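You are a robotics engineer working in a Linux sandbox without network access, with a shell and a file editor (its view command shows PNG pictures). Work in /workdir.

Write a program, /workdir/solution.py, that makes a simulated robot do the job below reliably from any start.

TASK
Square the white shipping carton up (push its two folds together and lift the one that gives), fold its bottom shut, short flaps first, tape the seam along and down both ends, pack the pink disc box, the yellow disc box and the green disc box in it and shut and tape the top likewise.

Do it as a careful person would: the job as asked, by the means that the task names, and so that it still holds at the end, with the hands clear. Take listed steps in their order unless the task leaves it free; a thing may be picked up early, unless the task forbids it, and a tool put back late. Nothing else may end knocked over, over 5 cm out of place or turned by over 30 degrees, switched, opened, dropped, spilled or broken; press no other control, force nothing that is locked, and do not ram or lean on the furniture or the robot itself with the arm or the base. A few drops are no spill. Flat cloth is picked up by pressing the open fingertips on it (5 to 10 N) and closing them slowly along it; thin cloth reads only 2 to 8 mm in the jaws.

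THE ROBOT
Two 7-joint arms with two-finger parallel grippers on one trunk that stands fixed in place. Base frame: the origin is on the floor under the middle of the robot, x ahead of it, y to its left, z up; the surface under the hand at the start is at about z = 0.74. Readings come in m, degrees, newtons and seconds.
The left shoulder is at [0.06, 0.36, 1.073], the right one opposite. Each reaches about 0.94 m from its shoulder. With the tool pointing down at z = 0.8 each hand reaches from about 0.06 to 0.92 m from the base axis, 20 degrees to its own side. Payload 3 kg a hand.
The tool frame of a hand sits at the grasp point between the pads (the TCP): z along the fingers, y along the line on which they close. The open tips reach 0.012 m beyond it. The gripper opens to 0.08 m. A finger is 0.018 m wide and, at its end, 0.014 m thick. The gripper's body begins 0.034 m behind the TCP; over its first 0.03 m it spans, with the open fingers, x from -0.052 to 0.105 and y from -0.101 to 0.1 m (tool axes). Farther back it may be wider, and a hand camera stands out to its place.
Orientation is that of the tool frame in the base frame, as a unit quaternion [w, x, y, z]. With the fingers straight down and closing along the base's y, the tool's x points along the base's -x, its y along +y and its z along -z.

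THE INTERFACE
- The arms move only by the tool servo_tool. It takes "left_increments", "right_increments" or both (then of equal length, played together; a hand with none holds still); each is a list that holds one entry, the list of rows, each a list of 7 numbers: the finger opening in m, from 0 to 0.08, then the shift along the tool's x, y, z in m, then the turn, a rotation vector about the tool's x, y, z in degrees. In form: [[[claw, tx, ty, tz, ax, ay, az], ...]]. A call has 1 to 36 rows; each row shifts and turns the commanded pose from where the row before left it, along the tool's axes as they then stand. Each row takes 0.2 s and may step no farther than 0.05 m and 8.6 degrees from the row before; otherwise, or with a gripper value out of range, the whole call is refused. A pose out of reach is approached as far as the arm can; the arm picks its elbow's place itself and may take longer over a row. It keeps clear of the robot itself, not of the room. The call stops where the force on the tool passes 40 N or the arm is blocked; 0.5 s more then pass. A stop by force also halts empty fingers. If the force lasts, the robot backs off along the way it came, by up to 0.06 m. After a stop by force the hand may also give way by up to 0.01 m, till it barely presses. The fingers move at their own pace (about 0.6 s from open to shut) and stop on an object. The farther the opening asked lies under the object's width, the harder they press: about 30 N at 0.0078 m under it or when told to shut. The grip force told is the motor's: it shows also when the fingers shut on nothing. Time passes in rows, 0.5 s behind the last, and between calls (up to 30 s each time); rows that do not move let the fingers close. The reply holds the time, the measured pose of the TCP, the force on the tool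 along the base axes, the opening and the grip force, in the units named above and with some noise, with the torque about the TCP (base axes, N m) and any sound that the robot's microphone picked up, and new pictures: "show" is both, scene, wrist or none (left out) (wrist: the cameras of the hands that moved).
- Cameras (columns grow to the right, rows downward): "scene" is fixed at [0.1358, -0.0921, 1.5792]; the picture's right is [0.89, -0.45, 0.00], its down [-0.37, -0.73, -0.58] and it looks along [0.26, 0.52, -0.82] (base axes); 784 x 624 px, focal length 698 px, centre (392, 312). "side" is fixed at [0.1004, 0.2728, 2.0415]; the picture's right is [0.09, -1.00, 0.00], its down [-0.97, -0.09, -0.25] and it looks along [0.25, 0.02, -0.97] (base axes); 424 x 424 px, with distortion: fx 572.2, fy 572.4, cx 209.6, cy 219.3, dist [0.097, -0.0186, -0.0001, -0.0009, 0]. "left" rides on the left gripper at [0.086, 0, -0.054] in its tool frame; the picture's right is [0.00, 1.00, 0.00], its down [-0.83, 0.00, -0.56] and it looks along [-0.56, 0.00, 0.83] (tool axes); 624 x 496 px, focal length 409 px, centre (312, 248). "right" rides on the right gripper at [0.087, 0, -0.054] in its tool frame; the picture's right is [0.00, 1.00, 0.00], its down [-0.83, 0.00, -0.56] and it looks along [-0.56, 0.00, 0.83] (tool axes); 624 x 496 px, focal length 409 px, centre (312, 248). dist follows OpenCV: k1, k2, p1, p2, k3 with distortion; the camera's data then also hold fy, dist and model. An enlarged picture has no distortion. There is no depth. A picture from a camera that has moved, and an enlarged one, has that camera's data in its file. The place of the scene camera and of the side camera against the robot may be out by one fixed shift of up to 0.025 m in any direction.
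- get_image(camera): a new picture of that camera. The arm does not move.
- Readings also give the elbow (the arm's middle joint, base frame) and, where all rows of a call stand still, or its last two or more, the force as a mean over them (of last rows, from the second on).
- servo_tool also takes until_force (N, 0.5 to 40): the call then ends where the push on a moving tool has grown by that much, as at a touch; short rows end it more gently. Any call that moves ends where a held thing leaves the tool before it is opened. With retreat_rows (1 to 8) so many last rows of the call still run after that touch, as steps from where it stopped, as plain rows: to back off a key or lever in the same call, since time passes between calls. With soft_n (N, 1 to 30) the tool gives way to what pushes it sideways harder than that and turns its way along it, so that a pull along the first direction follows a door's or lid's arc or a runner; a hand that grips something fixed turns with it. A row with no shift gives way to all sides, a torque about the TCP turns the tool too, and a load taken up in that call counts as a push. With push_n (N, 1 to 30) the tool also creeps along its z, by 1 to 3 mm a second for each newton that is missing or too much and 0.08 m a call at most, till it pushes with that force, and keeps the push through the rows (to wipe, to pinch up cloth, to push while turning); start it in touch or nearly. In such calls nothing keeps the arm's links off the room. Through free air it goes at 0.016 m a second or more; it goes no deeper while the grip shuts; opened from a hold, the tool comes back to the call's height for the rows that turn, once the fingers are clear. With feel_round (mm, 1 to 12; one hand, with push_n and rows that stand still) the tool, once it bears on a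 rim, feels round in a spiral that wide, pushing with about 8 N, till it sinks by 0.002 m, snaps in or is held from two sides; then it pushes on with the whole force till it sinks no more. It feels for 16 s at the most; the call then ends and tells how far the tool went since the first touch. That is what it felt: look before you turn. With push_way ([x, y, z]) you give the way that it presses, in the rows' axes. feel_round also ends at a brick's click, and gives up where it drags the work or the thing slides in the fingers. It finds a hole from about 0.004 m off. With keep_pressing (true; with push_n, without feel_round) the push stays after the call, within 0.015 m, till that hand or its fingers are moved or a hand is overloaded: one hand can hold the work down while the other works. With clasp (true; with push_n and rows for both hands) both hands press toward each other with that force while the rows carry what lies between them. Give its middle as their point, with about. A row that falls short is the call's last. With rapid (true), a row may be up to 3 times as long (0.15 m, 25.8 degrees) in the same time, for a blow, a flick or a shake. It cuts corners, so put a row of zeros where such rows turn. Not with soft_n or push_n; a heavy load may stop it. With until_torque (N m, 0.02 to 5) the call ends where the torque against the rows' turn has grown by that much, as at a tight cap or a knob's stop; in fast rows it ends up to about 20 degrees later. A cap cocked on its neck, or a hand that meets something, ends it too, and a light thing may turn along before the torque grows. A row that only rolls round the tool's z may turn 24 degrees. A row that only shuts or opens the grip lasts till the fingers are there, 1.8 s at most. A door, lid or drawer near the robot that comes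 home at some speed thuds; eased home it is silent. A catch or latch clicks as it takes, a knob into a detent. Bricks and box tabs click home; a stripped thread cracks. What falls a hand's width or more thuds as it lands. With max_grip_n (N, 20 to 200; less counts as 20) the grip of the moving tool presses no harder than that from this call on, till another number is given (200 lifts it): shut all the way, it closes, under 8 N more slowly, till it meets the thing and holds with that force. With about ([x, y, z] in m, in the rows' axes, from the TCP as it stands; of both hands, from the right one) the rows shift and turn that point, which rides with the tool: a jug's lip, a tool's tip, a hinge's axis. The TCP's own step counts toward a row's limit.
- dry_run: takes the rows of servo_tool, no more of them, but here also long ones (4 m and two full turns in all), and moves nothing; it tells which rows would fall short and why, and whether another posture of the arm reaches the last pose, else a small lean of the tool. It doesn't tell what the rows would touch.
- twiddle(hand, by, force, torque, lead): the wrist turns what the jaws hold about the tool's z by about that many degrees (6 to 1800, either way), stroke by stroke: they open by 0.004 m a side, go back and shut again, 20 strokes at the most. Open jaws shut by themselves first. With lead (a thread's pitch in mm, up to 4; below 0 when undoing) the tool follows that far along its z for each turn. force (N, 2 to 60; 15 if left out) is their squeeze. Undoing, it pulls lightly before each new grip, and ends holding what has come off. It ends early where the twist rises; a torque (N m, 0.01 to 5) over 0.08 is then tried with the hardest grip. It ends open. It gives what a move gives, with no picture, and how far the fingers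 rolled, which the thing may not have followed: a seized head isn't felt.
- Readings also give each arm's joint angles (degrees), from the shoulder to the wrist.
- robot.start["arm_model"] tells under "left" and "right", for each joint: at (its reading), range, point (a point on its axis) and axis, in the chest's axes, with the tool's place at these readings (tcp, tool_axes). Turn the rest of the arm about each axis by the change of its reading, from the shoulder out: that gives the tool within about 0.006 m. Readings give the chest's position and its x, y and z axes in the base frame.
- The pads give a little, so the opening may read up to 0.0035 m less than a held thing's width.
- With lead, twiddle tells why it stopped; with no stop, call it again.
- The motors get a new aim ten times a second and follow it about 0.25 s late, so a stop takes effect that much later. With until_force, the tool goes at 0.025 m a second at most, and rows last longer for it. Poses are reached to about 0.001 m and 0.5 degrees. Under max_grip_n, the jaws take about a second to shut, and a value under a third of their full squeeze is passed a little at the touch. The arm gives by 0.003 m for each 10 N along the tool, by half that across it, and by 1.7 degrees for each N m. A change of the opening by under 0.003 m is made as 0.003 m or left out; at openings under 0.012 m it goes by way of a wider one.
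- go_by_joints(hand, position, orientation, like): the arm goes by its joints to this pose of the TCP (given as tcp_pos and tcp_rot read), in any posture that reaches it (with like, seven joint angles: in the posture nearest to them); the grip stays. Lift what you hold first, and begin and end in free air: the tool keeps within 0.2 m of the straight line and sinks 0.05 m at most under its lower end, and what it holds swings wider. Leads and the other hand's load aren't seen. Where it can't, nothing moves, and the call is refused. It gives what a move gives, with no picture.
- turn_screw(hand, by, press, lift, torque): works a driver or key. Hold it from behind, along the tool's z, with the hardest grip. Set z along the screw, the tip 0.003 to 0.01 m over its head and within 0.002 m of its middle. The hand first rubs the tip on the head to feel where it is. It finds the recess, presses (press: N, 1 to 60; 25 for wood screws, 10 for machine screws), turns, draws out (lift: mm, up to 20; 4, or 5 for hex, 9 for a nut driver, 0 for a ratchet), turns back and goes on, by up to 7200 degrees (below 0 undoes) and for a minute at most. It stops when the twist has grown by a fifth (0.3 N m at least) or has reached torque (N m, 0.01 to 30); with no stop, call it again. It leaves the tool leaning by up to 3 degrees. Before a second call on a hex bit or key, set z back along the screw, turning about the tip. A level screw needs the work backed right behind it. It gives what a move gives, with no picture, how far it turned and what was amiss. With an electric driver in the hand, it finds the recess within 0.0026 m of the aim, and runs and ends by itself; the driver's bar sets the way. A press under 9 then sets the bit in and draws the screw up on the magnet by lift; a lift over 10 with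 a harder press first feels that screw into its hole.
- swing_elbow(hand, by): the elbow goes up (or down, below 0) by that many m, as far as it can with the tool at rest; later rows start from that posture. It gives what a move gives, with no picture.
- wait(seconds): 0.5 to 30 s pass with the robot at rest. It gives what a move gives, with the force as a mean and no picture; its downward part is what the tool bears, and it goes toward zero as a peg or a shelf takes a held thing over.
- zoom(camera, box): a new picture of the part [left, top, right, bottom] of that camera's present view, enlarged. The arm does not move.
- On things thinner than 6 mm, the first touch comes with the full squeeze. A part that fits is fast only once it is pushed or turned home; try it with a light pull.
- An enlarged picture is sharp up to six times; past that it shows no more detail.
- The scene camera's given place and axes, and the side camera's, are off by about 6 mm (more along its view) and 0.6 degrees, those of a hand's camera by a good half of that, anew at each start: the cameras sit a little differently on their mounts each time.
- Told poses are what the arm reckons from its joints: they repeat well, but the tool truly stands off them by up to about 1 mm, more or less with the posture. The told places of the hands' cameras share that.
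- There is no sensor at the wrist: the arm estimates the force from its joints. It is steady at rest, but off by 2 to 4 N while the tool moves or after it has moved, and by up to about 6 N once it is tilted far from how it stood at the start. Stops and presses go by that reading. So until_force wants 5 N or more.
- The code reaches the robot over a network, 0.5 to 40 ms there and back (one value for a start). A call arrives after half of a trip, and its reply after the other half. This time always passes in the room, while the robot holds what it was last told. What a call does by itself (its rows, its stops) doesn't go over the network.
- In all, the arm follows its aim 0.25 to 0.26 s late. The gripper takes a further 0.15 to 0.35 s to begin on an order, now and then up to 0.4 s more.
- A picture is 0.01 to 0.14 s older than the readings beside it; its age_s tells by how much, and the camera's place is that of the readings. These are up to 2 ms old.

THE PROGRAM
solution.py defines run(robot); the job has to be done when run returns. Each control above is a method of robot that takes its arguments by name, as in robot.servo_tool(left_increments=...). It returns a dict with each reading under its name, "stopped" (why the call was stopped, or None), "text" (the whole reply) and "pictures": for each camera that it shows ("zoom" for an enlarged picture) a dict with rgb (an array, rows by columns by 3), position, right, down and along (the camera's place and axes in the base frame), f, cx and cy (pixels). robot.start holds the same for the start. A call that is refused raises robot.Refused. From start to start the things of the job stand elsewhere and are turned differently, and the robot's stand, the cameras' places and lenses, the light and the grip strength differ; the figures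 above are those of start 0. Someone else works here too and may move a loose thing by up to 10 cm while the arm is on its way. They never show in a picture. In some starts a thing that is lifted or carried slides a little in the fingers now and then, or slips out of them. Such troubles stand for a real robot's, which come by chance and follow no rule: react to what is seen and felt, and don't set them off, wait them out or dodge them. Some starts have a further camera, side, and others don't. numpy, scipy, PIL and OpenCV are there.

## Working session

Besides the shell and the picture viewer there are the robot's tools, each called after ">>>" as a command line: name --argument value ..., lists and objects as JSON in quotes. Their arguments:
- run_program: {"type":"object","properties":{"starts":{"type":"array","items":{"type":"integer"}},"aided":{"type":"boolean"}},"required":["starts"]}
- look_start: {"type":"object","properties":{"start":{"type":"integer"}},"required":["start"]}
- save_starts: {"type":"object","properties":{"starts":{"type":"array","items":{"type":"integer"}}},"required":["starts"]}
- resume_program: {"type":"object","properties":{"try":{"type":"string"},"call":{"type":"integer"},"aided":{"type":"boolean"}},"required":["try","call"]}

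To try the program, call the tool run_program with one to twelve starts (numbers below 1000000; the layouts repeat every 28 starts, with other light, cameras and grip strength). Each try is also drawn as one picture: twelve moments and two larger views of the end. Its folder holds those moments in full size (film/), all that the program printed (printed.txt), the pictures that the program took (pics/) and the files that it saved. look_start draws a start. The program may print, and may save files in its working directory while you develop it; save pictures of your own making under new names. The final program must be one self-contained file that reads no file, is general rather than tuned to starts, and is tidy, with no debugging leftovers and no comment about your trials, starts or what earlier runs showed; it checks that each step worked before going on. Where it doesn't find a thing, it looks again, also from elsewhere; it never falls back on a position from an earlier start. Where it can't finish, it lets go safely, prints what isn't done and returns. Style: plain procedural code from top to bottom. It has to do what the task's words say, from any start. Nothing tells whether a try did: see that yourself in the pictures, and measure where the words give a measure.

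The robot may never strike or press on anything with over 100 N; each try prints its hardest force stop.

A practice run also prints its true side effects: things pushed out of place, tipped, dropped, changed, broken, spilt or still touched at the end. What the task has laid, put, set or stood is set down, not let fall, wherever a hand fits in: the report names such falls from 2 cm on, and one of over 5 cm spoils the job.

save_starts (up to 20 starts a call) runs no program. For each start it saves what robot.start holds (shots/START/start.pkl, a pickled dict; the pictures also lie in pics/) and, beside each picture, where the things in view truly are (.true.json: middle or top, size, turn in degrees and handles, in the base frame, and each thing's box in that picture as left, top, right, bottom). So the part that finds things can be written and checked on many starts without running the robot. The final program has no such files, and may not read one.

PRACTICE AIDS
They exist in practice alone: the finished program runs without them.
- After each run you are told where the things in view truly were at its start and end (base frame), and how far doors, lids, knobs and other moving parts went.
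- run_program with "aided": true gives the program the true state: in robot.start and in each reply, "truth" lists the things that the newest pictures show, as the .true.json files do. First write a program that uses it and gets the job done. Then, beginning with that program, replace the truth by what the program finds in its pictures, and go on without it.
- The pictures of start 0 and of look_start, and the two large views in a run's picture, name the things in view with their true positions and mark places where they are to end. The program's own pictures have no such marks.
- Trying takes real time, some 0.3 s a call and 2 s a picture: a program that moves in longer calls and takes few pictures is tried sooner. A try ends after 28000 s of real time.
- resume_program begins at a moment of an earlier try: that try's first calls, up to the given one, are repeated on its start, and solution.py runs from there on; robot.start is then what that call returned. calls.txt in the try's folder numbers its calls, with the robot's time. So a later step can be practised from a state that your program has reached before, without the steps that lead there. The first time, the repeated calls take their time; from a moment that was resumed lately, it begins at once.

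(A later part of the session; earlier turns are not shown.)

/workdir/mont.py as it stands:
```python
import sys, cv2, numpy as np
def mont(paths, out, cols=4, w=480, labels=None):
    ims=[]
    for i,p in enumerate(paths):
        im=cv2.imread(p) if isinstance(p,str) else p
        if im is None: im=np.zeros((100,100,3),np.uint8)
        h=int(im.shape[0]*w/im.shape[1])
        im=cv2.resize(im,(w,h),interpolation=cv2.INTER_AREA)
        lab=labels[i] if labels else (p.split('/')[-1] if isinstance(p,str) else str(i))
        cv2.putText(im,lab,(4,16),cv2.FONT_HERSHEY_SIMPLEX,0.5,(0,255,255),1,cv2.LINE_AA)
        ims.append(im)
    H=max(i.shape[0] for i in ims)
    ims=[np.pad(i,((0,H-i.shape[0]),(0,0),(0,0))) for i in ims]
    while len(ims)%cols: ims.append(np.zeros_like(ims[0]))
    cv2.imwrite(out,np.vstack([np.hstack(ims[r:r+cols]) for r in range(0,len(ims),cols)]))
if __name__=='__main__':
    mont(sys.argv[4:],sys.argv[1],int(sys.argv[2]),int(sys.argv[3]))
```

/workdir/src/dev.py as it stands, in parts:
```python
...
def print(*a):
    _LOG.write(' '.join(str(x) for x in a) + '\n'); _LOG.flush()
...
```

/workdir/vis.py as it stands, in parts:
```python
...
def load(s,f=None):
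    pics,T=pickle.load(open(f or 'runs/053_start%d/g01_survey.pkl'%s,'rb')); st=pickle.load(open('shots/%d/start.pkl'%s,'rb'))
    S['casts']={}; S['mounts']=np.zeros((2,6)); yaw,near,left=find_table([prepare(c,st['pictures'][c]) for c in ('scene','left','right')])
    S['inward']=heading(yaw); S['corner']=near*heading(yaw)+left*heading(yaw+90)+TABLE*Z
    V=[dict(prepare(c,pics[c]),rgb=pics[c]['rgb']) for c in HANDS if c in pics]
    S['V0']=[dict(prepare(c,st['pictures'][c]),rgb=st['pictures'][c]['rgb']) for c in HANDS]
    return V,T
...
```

```bash
cd /workdir && cat src/see.py
```

```text
# ---------------------------------------------------------------- pictures

WOOD = np.array([0.14, 0.23])
# Each paint: the middle of its log(red / green) and log(green / blue), and how far they stray.
PAINTS = {'wood': (0.14, 0.23, 0.06, 0.09), 'white': (-0.01, -0.02, 0.07, 0.08), 'pink': (0.27, 0.01, 0.09, 0.09),
          'yellow': (0.11, 0.5, 0.08, 0.12), 'green': (-0.26, 0.2, 0.11, 0.08), 'orange': (0.38, 0.64, 0.13, 0.22),
          'red': (0.85, 0.05, 0.35, 0.16)}


def prepare(camera, picture):
    """A view: the camera's data, and the picture as two hues and a lightness.
    A camera's colour cast is the one under which its first picture shows the most white together with the most wood."""
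    logs = np.log(cv2.GaussianBlur(picture['rgb'].astype(np.float32), (0, 0), 0.7) + 8)
    tone = np.dstack([logs[..., 0] - logs[..., 1], logs[..., 1] - logs[..., 2], logs.mean(2) - np.percentile(logs.mean(2), 70)])
    if camera not in S['casts']:
        hues, bins = tone[tone[..., 2] > -0.4][:, :2], np.linspace(-0.255, 0.255, 52)
        white, wood = (cv2.GaussianBlur(np.histogram2d(*(hues - paint).T, bins)[0], (0, 0), 2) for paint in (0, WOOD))
        S['casts'][camera] = np.array(np.unravel_index((wood * np.sqrt(white)).argmax(), wood.shape)) * 0.01 - 0.25
    tone[..., :2] -= S['casts'][camera]
    if camera in HANDS:
        tone[378:] = np.nan
    told = np.array(picture['position']), np.column_stack([picture[k] for k in ('right', 'down', 'along')])
    return mounted(dict(camera=camera, told=told, f=picture['f'], centre=np.array([picture['cx'], picture['cy']]) - 0.5,
                        tone=tone), S['mounts'])


def mounted(view, mounts):
    """The view as it truly stands, given how far each hand's camera is shifted and turned on its mount."""
    mount = mounts[HANDS.index(view['camera'])] if view['camera'] in HANDS else np.zeros(6)
    origin, axes = view['told']
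    return dict(view, origin=origin + axes @ mount[:3], axes=axes @ Rotation.from_rotvec(mount[3:], degrees=True).as_matrix())


def project(view, points):
    seen = (points - view['origin']) @ view['axes']
    return view['centre'] + view['f'] * seen[..., :2] / np.maximum(seen[..., 2:], 1e-3)


def lookup(image, pixels):
    """The image's values at the pixels, nan outside it."""
    flat = pixels.reshape(-1, 2).astype(np.float32)
    padded = np.pad(flat, ((0, -len(flat) % 1024), (0, 0))).reshape(-1, 1024, 2)
    values = cv2.remap(image, padded, None, cv2.INTER_LINEAR, borderValue=(np.nan,) * 3)
    return values.reshape(padded.size // 2, -1)[:len(flat)].reshape(pixels.shape[:-1] + image.shape[2:])


def likeness(tone, paint):
    a, b, da, db = PAINTS[paint]
    return 1 / (1 + (((tone[..., 0] - a) / da) ** 2 + ((tone[..., 1] - b) / db) ** 2) ** 2)


def find_table(views):
    """The table's direction, its near edge and its edge along the wall, from where its wood shows."""
    x, y = np.meshgrid(np.arange(0.1, 1.15, 0.005), np.arange(-0.8, 0.8, 0.005), indexing='ij')
    cells = np.dstack([x, y, np.full_like(x, TABLE)])
    tones = [lookup(view['tone'], project(view, cells)) for view in views]
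    wood = np.any([(likeness(tone, 'wood') > 0.4) & (tone[..., 2] > -0.8) for tone in tones], 0)
    cells = cells[cv2.morphologyEx(np.uint8(wood), cv2.MORPH_OPEN, np.ones((9, 9))) > 0]
    if len(cells) < 2000:
        raise Snag('the table is not seen')
    found = []
    for yaw in np.arange(-60, 60.1, 0.5):
        ahead, left = cells @ heading(yaw), cells @ heading(yaw + 90)
        near, far_left = np.percentile(ahead, 0.3), np.percentile(left, 99.7)
        found.append((np.exp((near - ahead) / 0.03).sum() + np.exp((left - far_left) / 0.03).sum(), yaw, near, far_left))
    return max(found)[1:]


# ---------------------------------------------------------------- shapes: painted flat faces, in a thing's own axes

LENGTH, WIDTH, DEPTH, FLAP = 0.1015, 0.0715, 0.1, 0.07
BOX = np.array([0.038, 0.016, 0.038])
HUB = np.array([0.0375, 0.0095, 0.0525])
COLOURS = ('pink', 'yellow', 'green')


def panel(paint, middle, a, b):
    return paint, middle + np.array([a + b, b - a, -a - b, a - b])


def block(paint, middle, half):
    x, y, z = np.diag(half)
    return [panel(paint, middle + c, a, b) for c, a, b in ((z, x, y), (x, y, z), (-x, y, z), (y, x, z), (-y, x, z))]


def disc(paint, middle, radius):
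    return paint, middle + radius * np.array([heading(a) for a in range(0, 360, 20)])


def box_shape(colour):
    return lambda: block(colour, BOX[2] * Z, BOX)


def gun_shape():
    """The handle, the tape roll and its hub. The gun's x points from the handle to the roller."""
    return block('red', np.array([-0.087, -0.018, 0.0285]), (0.065, 0.0095, 0.016)) + [
        disc('orange', HUB, 0.0545), disc('red', HUB + 0.001 * Z, 0.037)]


def leaflet_shape():
    up = 0.1485 * (cos(63) * X + sin(63) * Z)
    return [panel('white', up, up, 0.21 * Y)]


def table_shape():
    """The table's top, from its near corner at the wall."""
    return [panel('wood', np.array([0.75, -0.75, 0]), 0.75 * X, 0.75 * Y)]


def flat_shape():
    """The flat carton's upper layer: the short wall on the left, the long one on the right, and their flaps."""
    return [panel('white', np.array([x, y, z]), deep * X, (half - 0.003 * (x != 0)) * Y)
            for y, z, half in ((0.1003, 0.0086, 0.07), (-0.07, 0.0115, 0.1003))
            for x, deep in ((-0.085, 0.035), (0, 0.05), (0.085, 0.035))]


def carton_shape(lying, shut):
    """The opened carton, standing or lying with its mouth toward -x, its other end shut or not.
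    Its pose goes on with its skew and with how far the mouth's flaps are folded in: the short ones, then the long ones."""
    def shape(skew, *angles):
        if lying:
            mouth, long, wide = -X, rot(X, -skew) @ Z, Y
            rim = LENGTH * long[2] * Z + DEPTH / 2 * mouth
        else:
            mouth, long, wide = Z, X, heading(90 - skew)
            rim = (DEPTH + (0.001 if shut else FLAP)) * Z
        faces = [panel('white', rim - DEPTH * mouth, LENGTH * long, WIDTH * wide)] * shut
        walls = [(k * LENGTH * long, WIDTH * wide, 0.0035) for k in (1, -1)] + [(k * WIDTH * wide, LENGTH * long, 0) for k in (1, -1)]
        for (out, side, drop), angle in zip(walls, angles):
            inward, narrow = -unit(out - unit(side) * (out @ unit(side))), side - 0.0042 * unit(side)
            flap = FLAP / 2 * (cos(angle) * mouth + sin(angle) * inward)
            faces += [panel('white', rim + out - (DEPTH + drop) / 2 * mouth, (DEPTH - drop) / 2 * mouth, side),
                      panel('white', rim + out - drop * mouth + flap, flap, narrow)]
            faces += [panel('white', rim + out - (DEPTH + FLAP / 2) * mouth, FLAP / 2 * mouth, narrow)] * (not shut)
        return faces
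    return shape


def placed(points, pose):
    """Points of a thing in the base frame; its pose is x, y and its turn."""
    return points @ rot(Z, pose[2]).T + (pose[0], pose[1], TABLE)


def faces_at(shape, pose):
    return [(paint, placed(corners, pose)) for paint, corners in shape(*pose[3:])]


def hidden(view, points, faces):
    rays, covered = points - view['origin'], np.zeros(len(points), bool)
    for _, corners in faces:
        sides = np.roll(corners, -1, 0) - corners
        normal = np.cross(sides[0], sides[1])
        share = (corners[0] - view['origin']) @ normal / (rays @ normal + 1e-15)
        inward = np.cross(normal, sides)
        covered |= (share < 0.999) & ((view['origin'] + share[:, None] * rays) @ inward.T > (corners * inward).sum(1)).all(1)
    return covered


# ---------------------------------------------------------------- fitting shapes to views

def edge_marks(faces):
    """Marks along all edges: the two corners that each lies between, how far along, and its face."""
    marks, first = [], 0
    for k, (_, corners) in enumerate(faces):
        for i, side in enumerate(np.roll(corners, -1, 0) - corners):
            count = int(np.ceil(np.linalg.norm(side) / 0.009))
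            marks += [(first + i, first + (i + 1) % len(corners), (j + 0.5) / count, k) for j in range(count)]
        first += len(corners)
    return [np.array(column) for column in zip(*marks)]


def mark_points(faces, marks):
    corners = np.vstack([corners for _, corners in faces])
    sides = corners[marks[1]] - corners[marks[0]]
    return corners[marks[0]] + marks[2][:, None] * sides, sides


def match_edges(view, faces, marks, reach):
    """For the marks in view: their numbers, their outward normals, the best edge within so many pixels, and how clear it is."""
    points, sides = mark_points(faces, marks)
    inner = np.array([corners.mean(0) for _, corners in faces])[marks[3]] - points
    inner = points + 0.003 * inner / np.linalg.norm(inner, axis=1, keepdims=True)
    pixels = project(view, points)
    tangents = project(view, points + 0.01 * sides) - pixels
    tangents /= np.linalg.norm(tangents, axis=1, keepdims=True) + 1e-9
    normals = tangents[:, ::-1] * (1, -1)
    normals *= np.where(((pixels - project(view, inner)) * normals).sum(1, keepdims=True) < 0, -1, 1)
    steps = np.arange(-reach - 4, reach + 3)
    lines = pixels[:, None] + steps[:, None] * normals[:, None]
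    tone = np.mean([lookup(view['tone'], lines + k * tangents[:, None]) for k in (-1.5, 0, 1.5)], 0)
    seen = np.flatnonzero(~np.isnan(tone).any((1, 2)) & ~hidden(view, inner, faces))
    tone = tone[seen]
    slope = np.linalg.norm((tone[:, 4:] - tone[:, 2:-2]) * (1.3, 1.3, 1), axis=2)
    before, here, after = slope[:, :-2], slope[:, 1:-1], slope[:, 2:]
    paints = np.array([paint for paint, _ in faces])[marks[3][seen]]
    painted = np.zeros(here.shape)
    for paint in set(paints):
        painted[paints == paint] = likeness(tone[paints == paint, 1:2 * reach + 2], paint)
    clear = here ** 2 / (here ** 2 + 0.08 ** 2) * (0.2 + 0.8 * painted) * (here >= before) * (here >= after)
    best = (np.arange(len(seen)), (clear * np.exp(-(steps[4:-2] / (reach + 1)) ** 2)).argmax(1))
    shift = best[1] - reach + np.clip((after - before)[best] / (2 * (2 * here - before - after)[best] + 1e-6), -0.5, 0.5)
    return seen, normals[seen], pixels[seen] + shift[:, None] * normals[seen], clear[best]


def agreement(views, shape, pose, reach=2):
    """A score for how well the shape's edges in view lie on edges, and the share of them that do."""
    faces = faces_at(shape, pose)
    clear = np.concatenate([match_edges(view, faces, edge_marks(faces), reach)[3] for view in views])
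    return (clear - 0.35).sum(), clear.sum() / max(len(clear), 30)


def pull_onto_edges(state, spread, prior, sights, reaches):
    """Changes the state till shapes' edges lie on those in the views. sights(state) lists views, each with a shape's faces.
    The state is taken to be within the spread of the prior, or of where it stands if there is none."""
    marks = [edge_marks(faces) for _, faces in sights(state)]
    for reach in reaches:
        matches = [match_edges(view, faces, mark, reach) for (view, faces), mark in zip(sights(state), marks)]
        weights = np.concatenate([match[3] for match in matches]) / 8

        def misses(at):
            return np.concatenate([((project(view, mark_points(faces, mark)[0][seen]) - pixels) * normals).sum(1)
                                   for (view, faces), mark, (seen, normals, pixels, _) in zip(sights(at), marks, matches)])

        miss, change = misses(state), np.zeros(len(state))
        J = np.column_stack([(misses(state + step / 50) - miss) * 50 for step in np.diag(spread)])
        for width in (reach, reach * 0.7, reach * 0.5, reach * 0.4):
            weighted = J.T * weights / (1 + ((miss + J @ change) / width) ** 2) ** 2
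            change = -np.linalg.solve(weighted @ J + np.eye(len(state)), weighted @ miss + np.nan_to_num((state - prior) / spread))
        state = state + change * spread
    return state


def refine(views, shape, pose, reaches=(14, 9, 6, 4, 3)):
    spread = np.array([0.02, 0.02, 10, 2, 4, 4, 4, 4][:len(pose)])
    return pull_onto_edges(np.array(pose, float), spread, np.r_[[np.nan] * 3, pose[3:]],
                           lambda at: [(view, faces) for faces in [faces_at(shape, at)] for view in views], reaches)


def calibrate(views, things):
    """Finds the mounts of the hands' cameras under which all views agree on the things, each a shape and its pose."""
    def sights(state):
        shapes = [faces_at(shape, pose) for (shape, _), pose in zip(things, state[12:].reshape(-1, 3))]
        return [(view, faces) for view in [mounted(view, state[:12].reshape(2, 6)) for view in views] for faces in shapes]

    state = np.concatenate([*S['mounts'], *(pose for _, pose in things)])
    spread = np.array(([0.002] * 3 + [0.22] * 3) * 2 + [0.02, 0.02, 10] * len(things))
    state = pull_onto_edges(state, spread, np.r_[np.zeros(12), state[12:] * np.nan], sights, (10, 8, 6, 4, 3, 3))
    S['mounts'] = state[:12].reshape(2, 6)
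    return state[12:].reshape(-1, 3)


def spots_on(faces):
    return [(paint, corners.mean(0) + share * (corner - corners.mean(0)))
            for paint, corners in faces for corner in corners[::len(corners) // 4] for share in (0.45, 0.85)]


def search(views, spots, places, turns, count=5):
    """The places and turns, well apart, at which a thing's spots (paint, point) show their paints best."""
    scores = np.zeros((len(turns), len(places)))
    for view, paint in [(view, paint) for view in views for paint in {paint for paint, _ in spots}]:
        shows = cv2.GaussianBlur(likeness(view['tone'], paint) * (view['tone'][..., 2] > -1.5), (0, 0), 1.5) - 0.3
        points = np.array([point for name, point in spots if name == paint])
        for k, turn in enumerate(turns):
            scores[k] += np.nansum(lookup(shows, project(view, places[:, None] + points @ rot(Z, turn).T)), 1)
    poses = []
    for _ in range(count):
        k, i = np.unravel_index(scores.argmax(), scores.shape)
        poses.append([*places[i, :2], turns[k]])
        scores[np.ix_(np.abs(wrap(turns - turns[k])) < 25, np.linalg.norm(places - places[i], axis=1) < 0.035)] = -np.inf
    return poses


def best_fit(views, shape, poses):
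    """The best of the poses once refined, after nudges that get it off any wrong edges."""
    def best(tries):
        return max((refine(views, shape, at) for at in tries), key=lambda at: agreement(views, shape, at))

    pose = best(poses)
    nudges = [np.r_[0.014 * heading(pose[2] + a)[:2], 0] for a in (0, 90, 180, 270)] + [(0, 0, a) for a in (-9, 0, 9)]
    return best([np.r_[pose[:3] + nudge, pose[3:]] for nudge in nudges])


def fit_flaps(views, shape, pose, flaps):
    """Tries each of these flaps at all its angles."""
    for k in flaps:
        tries = [np.r_[pose[:k], angle, pose[k + 1:]] for angle in np.r_[pose[k], -80:91:6]]
        pose = max(tries, key=lambda at: agreement(views, shape, at, 3)[0] - 3 * (at[k] != pose[k]))
    return refine(views, shape, pose, (6, 4, 3))


def table_places(step, near=0.0, far=0.62):
    a, b = np.meshgrid(np.arange(near, far, step), np.arange(0, 1.0, step))
    return S['corner'] + a.reshape(-1, 1) * S['inward'] - b.reshape(-1, 1) * np.cross(Z, S['inward'])


def wood_at(xs, ys):
    return [('wood', np.array([x, y, 0])) for x in xs for y in ys]


SHAPES = {colour: box_shape(colour) for colour in COLOURS}
SHAPES.update({'tape gun': gun_shape, 'leaflet': leaflet_shape, 'flat carton': flat_shape,
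               'lying sleeve': carton_shape(True, False), 'standing sleeve': carton_shape(False, False),
               'lying carton': carton_shape(True, True), 'standing carton': carton_shape(False, True)})
THINGS = COLOURS + ('tape gun', 'leaflet', 'flat carton')
SPOTS = {colour: spots_on(box_shape(colour)()) for colour in COLOURS}
SPOTS['leaflet'] = [('white', np.array([z / 2, y, z])) for z in (0.015, 0.06) for y in np.linspace(-0.19, 0.19, 7)] \
    + wood_at([-0.02], np.linspace(-0.2, 0.2, 7)) + wood_at([0.01], [-0.235, 0.235])
SPOTS['flat carton'] = spots_on(flat_shape()) + 2 * wood_at([-0.14, 0.14], [-0.15, -0.05, 0.05, 0.15]) \
    + 2 * wood_at([-0.1, 0, 0.1], [-0.19, 0.19])
SPOTS['tape gun'] = spots_on(gun_shape()[::6]) + [('orange', HUB + 0.046 * heading(a)) for a in range(0, 360, 45)]


def spot(name, guess, views):
    """The pose at which the views show a thing best, its score and the share of its edges that they show there.
    The opened carton, being as white as the leaflet, is only looked for near the guess."""
    shape, places, turns = SHAPES[name], table_places(0.013), np.arange(0, 180 if name in COLOURS else 360, 10)
    if name == 'leaflet':
        places, turns = table_places(0.013, 0.3, 0.65), azimuth(S['inward']) + np.arange(-30, 31, 5)
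    if name in THINGS:
        poses = search(views, SPOTS[name], places, turns, 6)
    else:
        places = places[(np.linalg.norm(places[:, :2] - guess[:2], axis=1) < 0.14) & (room(places[:, None], ['leaflet']) > 0.07)]
        poses = search(views, spots_on(shape(*guess[3:])), places, guess[2] + np.arange(-40, 41, 10), 6)
        poses = [np.r_[pose, guess[3:]] for pose in poses]
    pose = best_fit(views, shape, poses + [guess] * (guess is not None))
    return (pose,) + agreement(views, shape, pose)
```

```bash
cd /workdir && tail -45 runs/080_start31/log.txt | cut -c1-260; echo ------; grep -A40 "^== 15" runs/080_start43/log.txt | cut -c1-330
```

```text
[A] t=283.2 | L p=480,157,917 e=1,-1,1 F=0,-3,3 | R p=493,92,930 e=0,3,3 F=-3,3,7
[longs] t=295.2 | L p=482,150,927 e=1,-2,3 F=1,-2,4 | R p=494,90,927 e=1,1,3 F=-3,2,8
  see stanslee 486,121,12,0,85,80,52,52 q0.63 err 0,-1,1
     flaps 0,87,80,52,52
     truth  fbf=52 bbf=52 rbf=87 lbf=87 rw=90 | C 472,192,860 yaw -169 tilt 90
== 6 tape the bottom t=327 call=115 g=13 cpu=59
  see tapegun 519,-197,362 q0.86 
   reach right rank 1.6 s 16,-12,1,126,3,77,14 -> 17,-9,1,132,3,69,14 
   reach left rank 2.0 s -25,-36,53,135,30,71,23 -> 6,1,11,145,73,36,-125 
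  again stanslee 486,123,11,0,86,82,53,51 q0.78 err 0,1,0
  again tapegun 519,-197,363 q0.90 err -1,1,0
   gun: tcp in gun axes [-32.6 -18.2  32.2] tilt 0 yaw off 0.6 grip 37.2 told [-28.  -18.5  52. ]
     !! t=453.0 heard: snap
    119,40:-1 119,40:-1 118,40:-3 116,40:-4 114,40:-3 113,40:-2 111,40:1 110,40:3R 110,25:1R 110,8:-1R 94,16:-1 94,14:6R 78,12:8R 55,13:8R 30,13:4R 0,13:5R 30,12:9RR 60,13:7R 94,13:6RR 121,2:-5 119,8:-2 119,8:-2 118,8:-3 116,8:-5 114,8:-7R 114,25:-6R 114,40:-7
[down] t=476.1 | R p=491,-214,772 e=0,0,0 F=-2,1,-4 g=21.8
  see stanslee 487,121,12,0,87,79,68,69 q0.55 err 0,-1,0
     truth  fbf=90 rbf=90 bbf=90 rw=90 lbf=90 | C 472,192,860 yaw -168 tilt 90
     tape [1.0, 1.0]
     tape [1.0, 1.0]
     tape [1.0]
== 7 lay the carton down t=494 call=187 g=18 cpu=64
  see lyincart 493,119,6,0,-2,5,3,1 q0.61 err -1,-1,1
     truth  rw=90 rbf=90 fbf=90 bbf=90 | C 486,191,843 yaw -85 tilt 90
== 8 stand it upright t=543 call=206 g=19 cpu=66
  again lyincart 492,121,6,-1,-2,6,4,1 q0.57 err -2,1,1
   stand right 25
  see stancart 492,119,6,0,-1,1,1,-1 q0.62 err 1,-1,0
     truth  lw=90 | C 483,191,791 yaw 6 tilt 90
== 9 spread the long top flaps t=577 call=223 g=21 cpu=69
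  again stancart 491,120,6,0,2,2,1,-1 q0.71 err 0,0,0
     !! t=600.7 the left forearm leant on something, up to 30 N
     !! t=600.7 stopped in row 12 (left hand): the arm was blocked (forearm on something outside); the commanded pose is now the measured one
SNAG Trouble while trying to spread the long top flaps: a move was stopped: stopped in row 12 (left hand): the arm was blocked (forearm on something outside); the commanded pose is now the measured one.
   <snag> ftf=-60 btf=-59 fbf=90 bbf=90 rw=90 rbf=90 lbf=90 | C 483,191,791 yaw 6 tilt 90
[snag] t=600.7 | L p=480,228,927 e=0,0,0 F=-1,1,-1 g=0.0 q=83,-16,-71,152,-3,29,-70 | R p=503,10,928 e=0,0,0 F=-3,2,1 g=0.0 q=38,14,1,126,22,35,-76
     !! t=603.5 the left forearm leant on something, up to 13 N
     !! t=603.5 stopped in row 3 (left hand): the arm was blocked (forearm on something outside); the commanded pose is now the measured one
     !! t=605.2 the left forearm leant on something, up to 4 N
     !! t=606.9 the left forearm leant on something, up to 5 N
     !! t=608.5 the left forearm leant on something, up to 44 N
     !! t=608.5 stopped in row 2 (left hand): the arm was blocked (forearm on something outside); the commanded pose is now the measured one
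     !! t=612.7 the left forearm leant on something, up to 42 N
     !! t=612.7 stopped in row 2 (left hand): the arm was blocked (forearm on something outside); the commanded pose is now the measured one
SNAG Cannot go on: a move was stopped: stopped in row 2 (left hand): the arm was blocked (forearm on something outside); the commanded pose is now the measured one.
FAILED spread the long top flaps
------
== 15 tape the top t=861 call=344 g=40 cpu=78
  see tapegun 562,-198,9 q0.90 
   reach right rank 1.6 s 6,-5,10,118,2,78,6 -> 4,-2,12,123,2,71,6 
   reach left rank 2.0 J -2,-17,34,130,11,64,27 -> -1,20,18,132,66,35,-131 
  again stancart 524,95,1,-1,87,81,44,46 q0.83 err -1,-2,0
  again tapegun 561,-198,9 q0.92 err -3,2,-1
   gun: tcp in gun axes [-33.6 -17.1  31.8] tilt 0 yaw off 0.4 grip 33.0 told [-28.  -18.5  52. ]
     !! t=893.0 stopped in row 12 (right hand): the held thing left the tool; the commanded pose is now the measured one
SNAG Trouble while trying to tape the top: a move was stopped: stopped in row 12 (right hand): the held thing left the tool; the commanded pose is now the measured one.
   <snag> ltf=90 lw=90 ftf=88 btf=89 lbf=90 fbf=90 rtf=90 bbf=90 rbf=90 | C 520,164,791 yaw 4 tilt 90
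[snag] t=893.0 | L p=450,94,856 e=1,0,5 F=1,1,5 q=0,12,32,143,-14,28,46 | R p=537,-221,927 e=0,0,0 F=1,1,0 g=0.0 q=7,9,9,128,0,55,7
  see stancart 523,93,3,0,87,80,45,45 q0.70 err -1,0,0
     truth  btf=45 ftf=45 ltf=86 rtf=86 | C 520,164,791 yaw 3 tilt 90
     tape [0.0, 0.0]
SNAG not done tape the top
  see tapegun 481,-259,34 q0.81 
   reach right rank 1.6 s 5,-19,6,134,-3,77,-23 -> 2,-17,9,139,-3,68,-23 
   reach left rank 1.7 s -1,-17,34,130,10,64,30 -> 2,19,16,132,69,35,-131 
  again stancart 523,91,3,0,87,81,44,46 q0.84 err -1,-2,0
  again tapegun 479,-259,35 q0.90 err -4,0,0
   gun: tcp in gun axes [-33.5 -17.3  31.9] tilt 1 yaw off -0.2 grip 32.5 told [-28.  -18.5  52. ]
     !! t=1030.6 heard: snap
SNAG Trouble while trying to tape the top: the tape is not cut.
    119,40:4 119,40:4 118,40:4 116,40:5 114,40:6 113,40:8 111,40:9R 111,25:8R 111,8:7R 94,16:2 94,14:8R 78,12:10R 55,13:8R 30,12:9R 0,12:7R 30,12:10R 60,12:10 94,12:7 121,2:2 119,8:3 119,8:3 118,8:2 116,8:0 114,8:-3 113,8:-4 111,8:-5 110,8:-6 110,25:-4 108,25:-6 108,40:-4S 107,40:-5 108,40:3g25 108,40:2g25 108,40:0g25 108,40:-1g
   <snag> ftf=90 rtf=90 btf=90 rw=90 ltf=90 fbf=90 rbf=90 bbf=90 | C 520,159,791 yaw 7 tilt 90
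[snag] t=1053.3 | L p=553,148,857 e=3,0,3 F=4,0,8 q=5,19,12,132,70,36,-131 | R p=408,85,982 e=-3,2,5 F=-5,-2,10 g=23.2 q=6,22,27,137,115,83,6
[down] t=1079.2 | R p=466,-290,772 e=0,0,0 F=0,1,-2 g=22.0
  see stancart 527,89,7,0,90,90,89,89 q0.58 err -1,0,0
     truth  ltf=90 btf=90 ftf=90 lw=90 rtf=90 | C 519,160,791 yaw 7 tilt 90
     tape [0.65, 0.65]
SNAG not done tape the top
  see tapegun 483,-256,34 q0.81 
   reach right rank 1.7 s -8,-20,17,133,1,76,-26 -> -14,-18,24,139,2,68,-26 
   reach left rank 1.8 s -27,-23,56,128,21,67,26 -> -16,22,35,134,66,26,-128 
  again stancart 526,87,7,0,90,90,87,87 q0.69 err -1,-1,0
  again tapegun 482,-256,34 q0.91 err -3,1,-1
   gun: tcp in gun axes [-32.8 -17.3  31.6] tilt 0 yaw off 0.3 grip 33.3 told [-28.  -18.5  52. ]
    119,40:4 119,40:4 118,40:3 116,40:3R 116,25:4 114,25:5 113,25:6 111,25:7R 111,8:7R 94,16:1 94,14:8R 78,12:9R 55,13:9R 30,13:8R 0,12:8R 30,12:10R 60,12:12RR 94,13:6RR 121,2:3 119,8:3 119,8:3 118,8:2 116,8:0 114,8:-2R 114,25:-2R 114,40:-1R 115,40:2SRSRSRSR
     !! t=1216.1 heard: snap
[down] t=1238.4 | R p=470,-287,772 e=0,0,0 F=2,1,-2 g=22.0
  see stancart 528,89,7,0,90,90,88,70 q0.52 err -1,0,0
```

```bash
cd /workdir && ls runs/080_start43 runs/080_start43/film | head -120 | tr '\n' ' '; echo; tail -8 runs/080_start43/log.txt | cut -c1-250; echo; grep "119,40" runs/080_start43/log.txt | cut -c200-700; echo; grep -A30 "^== 15" runs/080_start40/log.txt | cut -c1-250; echo; sed -n '/^== 1 /,/^== 4 /p' runs/080_start48/log.txt | cut -c1-200
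```

```text
runs/080_start43: calls.txt film film.png g01.pkl g02.pkl g03.pkl g04.pkl g05.pkl g06.pkl g07.pkl g08.pkl g09.pkl g10.pkl g11.pkl g12.pkl g13.pkl g14.pkl g15.pkl g16.pkl g17.pkl g18.pkl g19.pkl g20.pkl g21.pkl g22.pkl g23.pkl g24.pkl g25.pkl g26.pkl g27.pkl g28.pkl g29.pkl g30.pkl g31.pkl g32.pkl g33.pkl g34.pkl g35.pkl g36.pkl g37.pkl g38.pkl g39.pkl g40.pkl g41.pkl g42.pkl g43.pkl g44.pkl g45.pkl g46.pkl g47.pkl g48.pkl g49.pkl g50.pkl g51.pkl g52.pkl g53.pkl g54.pkl g55.pkl log.txt pics printed.txt s01_snag.pkl s01_snag.png s02_snag.pkl s02_snag.png solution.py state00.pkl state01.pkl state02.pkl state03.pkl state04.pkl state05.pkl state06.pkl state07.pkl state08.pkl state09.pkl state10.pkl state11.pkl state12.pkl state13.pkl state14.pkl state15.pkl  runs/080_start43/film: 00_0s.png 01_55s.png 02_124s.png 03_167s.png 04_216s.png 05_338s.png 06_424s.png 07_590s.png 08_732s.png 09_893s.png 10_1169s.png 11_1260s.png 
     !! t=1216.1 heard: snap
[down] t=1238.4 | R p=470,-287,772 e=0,0,0 F=2,1,-2 g=22.0
  see stancart 528,89,7,0,90,90,88,70 q0.52 err -1,0,0
     truth  ltf=90 btf=90 ftf=90 lw=90 rtf=90 | C 520,160,791 yaw 7 tilt 90
     tape [1.0, 1.0]
     tape [1.0, 0.93]
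     tape [1.0]
DONE t=1260

3 116,8:3 114,8:0 113,8:-2R 113,25:0R 113,40:0R 114,40:3 114,40:3 114,40:1S
116,8:0 114,8:-3 113,8:-4 111,8:-5 110,8:-6 110,25:-4 108,25:-6 108,40:-4S 107,40:-5 108,40:3g25 108,40:2g25 108,40:0g25 108,40:-1g25 108,40:-3g25 108,40:-4g25 108,40:-4g27 108,40:-6g30 108,40:-5g31
:2 116,8:0 114,8:-2R 114,25:-2R 114,40:-1R 115,40:2SRSRSRSR

== 15 tape the top t=897 call=359 g=44 cpu=81
  see tapegun 631,-136,4 q0.86 
   reach right rank 1.6 s 10,8,6,103,2,81,11 -> 11,12,9,105,1,74,16 
   reach left rank 1.9 J 12,-13,21,128,5,64,33 -> 11,21,6,129,70,38,-131 
  again stancart 536,88,2,-1,86,78,43,46 q0.82 err -1,-1,0
  again tapegun 631,-136,4 q0.91 err -3,0,0
   gun: tcp in gun axes [-33.7 -17.   32.5] tilt 0 yaw off -0.4 grip 23.7 told [-28.  -18.5  52. ]
    119,40:1 119,40:1 118,40:1 116,40:1 114,40:4 113,40:3 111,40:5 110,40:5R 110,25:4R 110,8:4R 94,16:-6 94,14:0R 78,12:3R 55,13:3R 30,13:0R 0,12:0R 30,12:3g22RR 60,12:5R 94,12:1RR 121,2:0 119,8:-1 119,8:-1 118,8:0 116,8:0 114,8:-4 113,8:-5R 113,25:-
     !! t=1022.9 heard: snap
     !! t=1035.8 heard: thud
     !! t=1035.8 stopped in row 16 (right hand): the held thing left the tool; the commanded pose is now the measured one
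SNAG Trouble while trying to tape the top: a move was stopped: stopped in row 16 (right hand): the held thing left the tool; the commanded pose is now the measured one.
   <snag> ftf=90 rtf=90 btf=90 ltf=90 rw=90 fbf=90 rbf=90 bbf=90 lbf=90 | C 535,160,791 yaw 2 tilt 90
[snag] t=1035.8 | L p=562,142,913 e=0,0,0 F=1,1,0 q=11,13,5,131,64,42,-124 | R p=609,-150,1045 e=0,0,0 F=-1,-1,-1 g=0.0 q=9,17,10,98,9,80,17
  see stancart 535,88,2,0,90,90,89,69 q0.51 err -3,-1,0
     truth  btf=90 ltf=90 ftf=90 rtf=90 lw=90 | C 535,160,791 yaw 2 tilt 90
     tape [1.0, 1.0]
     tape [0.87, 1.0]
     tape [1.0]
DONE t=1062

== 1 bring the flat carton within reach t=6 call=6 g=1 cpu=12
   work 502,115,0 0.2+0.4 n=9 gaps 96,51,48,27,129 0.0,0.0,0.1,0.1,0.0,0.1,0.0,0.0
   flat 519,199,-25 3.4+1.3 n=22 gaps 41,-14,21,17,135 0.4,0.9,0.0
  see yell 598,392,64 q0.76 err -2,1,0
  again yell 602,391,64 q0.66 err 2,0,0
   shift yellow 598,392,64 718,412,64 askew 0
  again yell 602,390,64 q0.72 err 2,-1,0
[grip] t=57.8 | L p=607,402,811 e=0,1,0 F=0,0,2 g=30.9
  see yell 714,413,64 q0.77 err -3,0,0
   route 607,156,345 563,228,340 563,228,335 519,199,335
  again flatcart 608,155,345 q0.65 
  see flatcart 522,199,336 q0.66 
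     truth 
== 2 square the carton up t=101 call=40 g=7 cpu=54
  again flatcart 521,196,335 q0.63 err -2,-2,0
  see lyinslee 547,257,336,22,-2,-1,1,-1 q0.66 err -1,2,0
     truth  lw=68 | C 578,320,835 yaw -114 tilt 68
== 3 stand it bottom up t=189 call=60 g=9 cpu=57
  again lyinslee 549,251,336,23,-1,-1,-1,3 q0.61 err 0,-4,0
   stand right 41
  see stanslee 508,121,1,11,1,2,0,-1 q0.53 err -1,2,1
     truth  rw=79 | C 523,189,860 yaw -180 tilt 90
== 4 fold the short bottom flaps t=224 call=76 g=11 cpu=60
```

View /workdir/runs/080_start43/film.png

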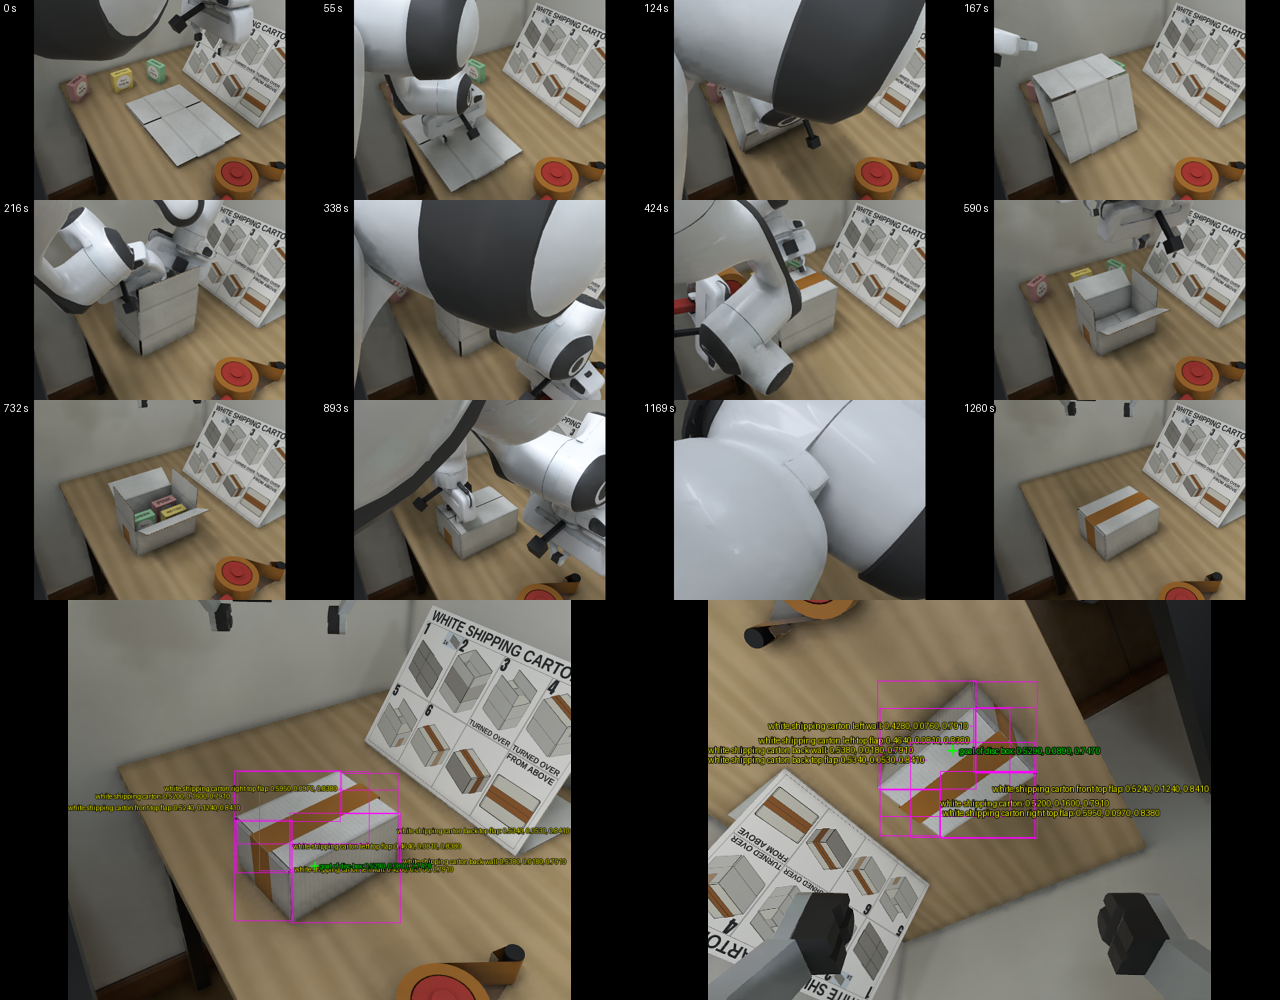

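View /workdir/runs/080_start40/film.png

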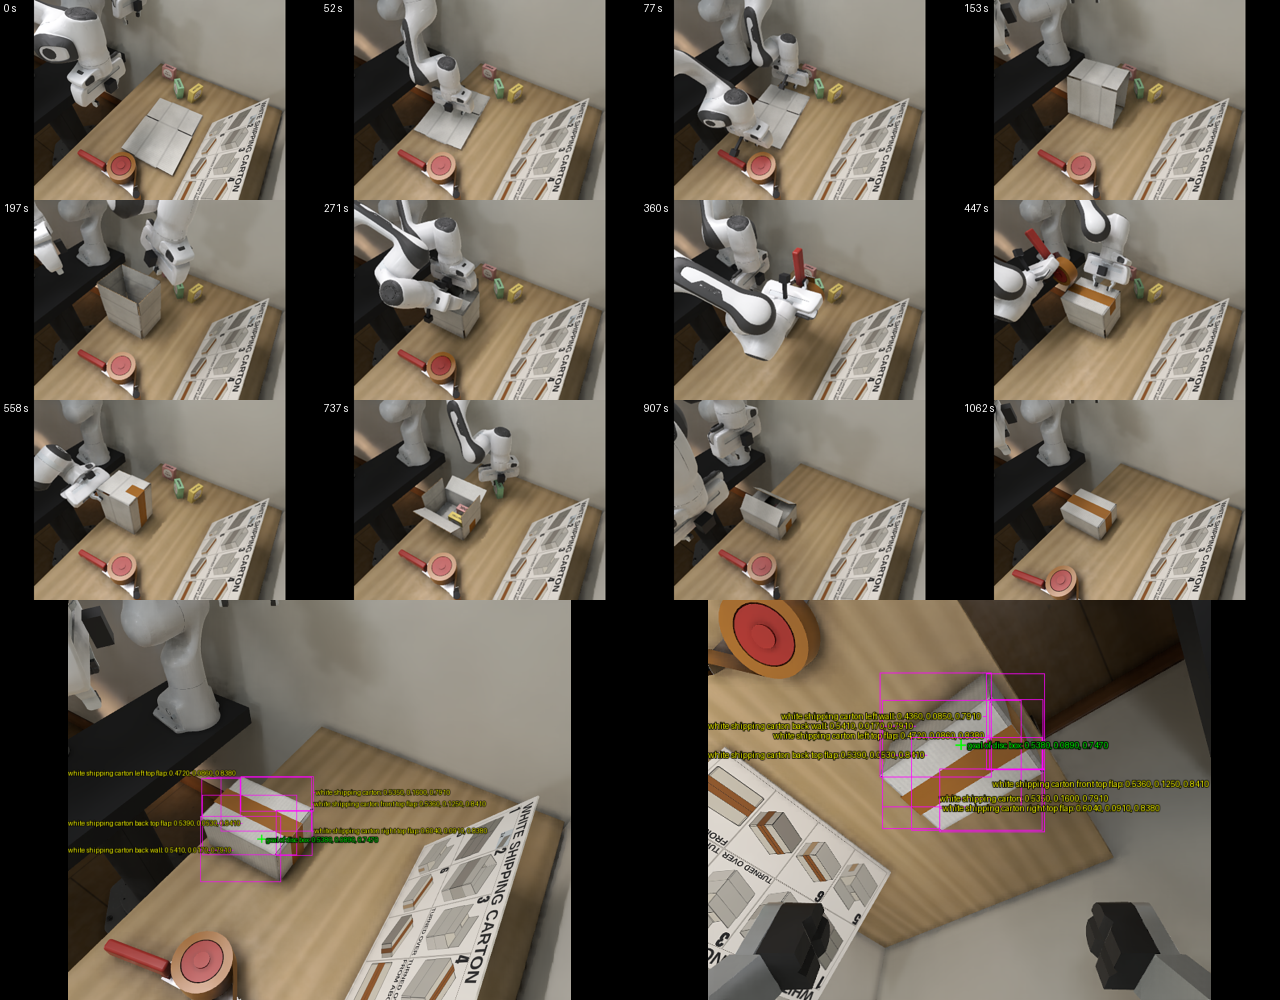

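```bash
cd /workdir && ls runs/080_start40/film; cat t13.py; python3 - <<'E'
import cv2
a=cv2.imread('/workdir/runs/080_start40/film/11_1062s.png'); print(a.shape)
b=cv2.imread('/workdir/runs/080_start40/film/10_907s.png')
cv2.imwrite('/workdir/v/a.png', cv2.resize(cv2.hconcat([a[230:470,170:450],b[230:470,170:450]]),None,fx=2,fy=2))
E
```

```text
00_0s.png
01_52s.png
02_77s.png
03_153s.png
04_197s.png
05_271s.png
06_360s.png
07_447s.png
08_558s.png
09_737s.png
10_907s.png
11_1062s.png
"""t13.py folder:n:end ...: enlarged crops of the carton's ends in these looks"""
import sys; from gv import *
from mont import mont
ims=[];lab=[]
for a in sys.argv[1:]:
    folder,n,end=a.split(':'); end=int(end)
    V,T=getg(folder,int(n)); pose=S['at'][S['form']]
    P=placed(np.array([end*LENGTH,0,rim_height(S['form']=='standing carton')-0.02]),pose)
    v=V[0] if len(V)==1 else V[1]
    u=project(v,P); h=int(0.075*v['f']/np.linalg.norm(P-v['origin']))
    im=cv2.getRectSubPix(v['rgb'][:,:,::-1].copy(),(2*h,2*h),tuple(float(x) for x in u)); ims.append(cv2.resize(im,(380,380),interpolation=cv2.INTER_CUBIC)); lab.append(a)
mont(ims,'v/a.png',4,380,lab)
(400, 640, 3)
```

View /workdir/v/a.png

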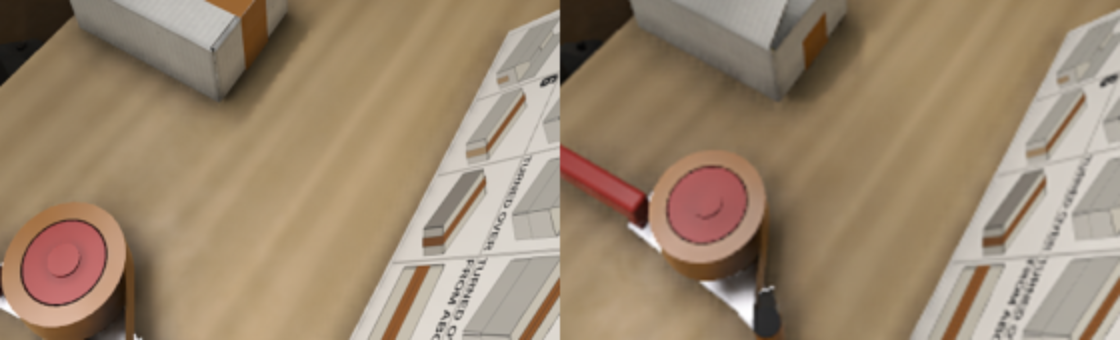

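```bash
cd /workdir && python3 - <<'E'
import cv2,pickle,glob
a=cv2.imread('/workdir/runs/080_start40/film/11_1062s.png')
fs=sorted(glob.glob('runs/080_start40/g*.pkl'))[-3:]
ims=[cv2.resize(a[100:300,130:450],(624,390))]
for f in fs:
    p=pickle.load(open(f,'rb'))[0]
    for k,v in p.items(): ims.append(v['rgb'][:390,:,::-1])
ims=ims[:4]
cv2.imwrite('/workdir/v/a.png', cv2.vconcat([cv2.hconcat(ims[:2]),cv2.hconcat(ims[2:4])]))
E
cat runs/080_start40/printed.txt | head; sed -n '/^== 4 /,$p' runs/080_start48/log.txt | grep truth | cut -c1-200
```

```text
     truth  rbf=64 lbf=65 rw=86 | C 504,191,860 yaw -174 tilt 90
     truth  fbf=53 bbf=53 rbf=89 rw=87 lbf=89 | C 505,191,860 yaw -174 tilt 90
     truth  rbf=90 fbf=90 bbf=90 rw=87 lbf=90 | C 506,191,860 yaw -173 tilt 90
     truth  rw=87 rbf=90 bbf=90 fbf=90 | C 506,189,843 yaw -91 tilt 93
     truth  | C 497,187,791 yaw 0 tilt 90
     truth  ftf=-59 btf=-59 | C 497,187,791 yaw 0 tilt 90
     truth  ftf=-59 btf=-58 | C 497,188,791 yaw 0 tilt 90
     truth  ftf=-59 btf=-59 | C 497,188,791 yaw 0 tilt 90
     truth  ftf=-59 btf=-59 | C 497,188,791 yaw 0 tilt 90
     truth  ftf=-59 btf=-58 ltf=61 rtf=60 | C 494,189,791 yaw 3 tilt 90
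     truth  btf=46 ftf=46 ltf=89 rtf=89 lw=87 | C 496,179,791 yaw 3 tilt 90
     truth  ltf=90 btf=90 ftf=90 rtf=90 lw=87 | C 497,179,791 yaw 3 tilt 90Traceback (most recent call last):
  File "<stdin>", line 9, in <module>
cv2.error: OpenCV(4.12.0) /io/opencv/modules/core/src/matrix_operations.cpp:109: error: (-215:Assertion failed) src[i].dims <= 2 && src[i].cols == src[0].cols && src[i].type() == src[0].type() in function 'vconcat'
```

View /workdir/v/a.png

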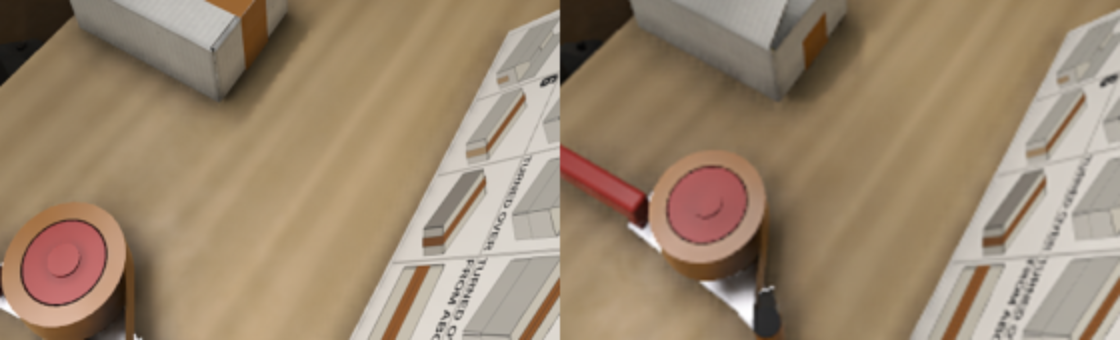

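```bash
cd /workdir && python3 - <<'E'
import cv2,pickle,glob
a=cv2.imread('/workdir/runs/080_start40/film/11_1062s.png')
fs=sorted(glob.glob('runs/080_start40/g*.pkl'))[-4:]
ims=[cv2.resize(a[100:300,130:450],(624,390))]
for f in fs:
    p=pickle.load(open(f,'rb'))[0]
    for k,v in p.items():
        if k!='scene': ims.append(v['rgb'][:390,:,::-1]); print(f,k)
ims=ims[:1]+ims[-3:]
cv2.imwrite('/workdir/v/a.png', cv2.vconcat([cv2.hconcat(ims[:2]),cv2.hconcat(ims[2:4])]))
E
```

```text
runs/080_start40/g47.pkl right
runs/080_start40/g49.pkl left
runs/080_start40/g49.pkl right
runs/080_start40/g50.pkl left
```

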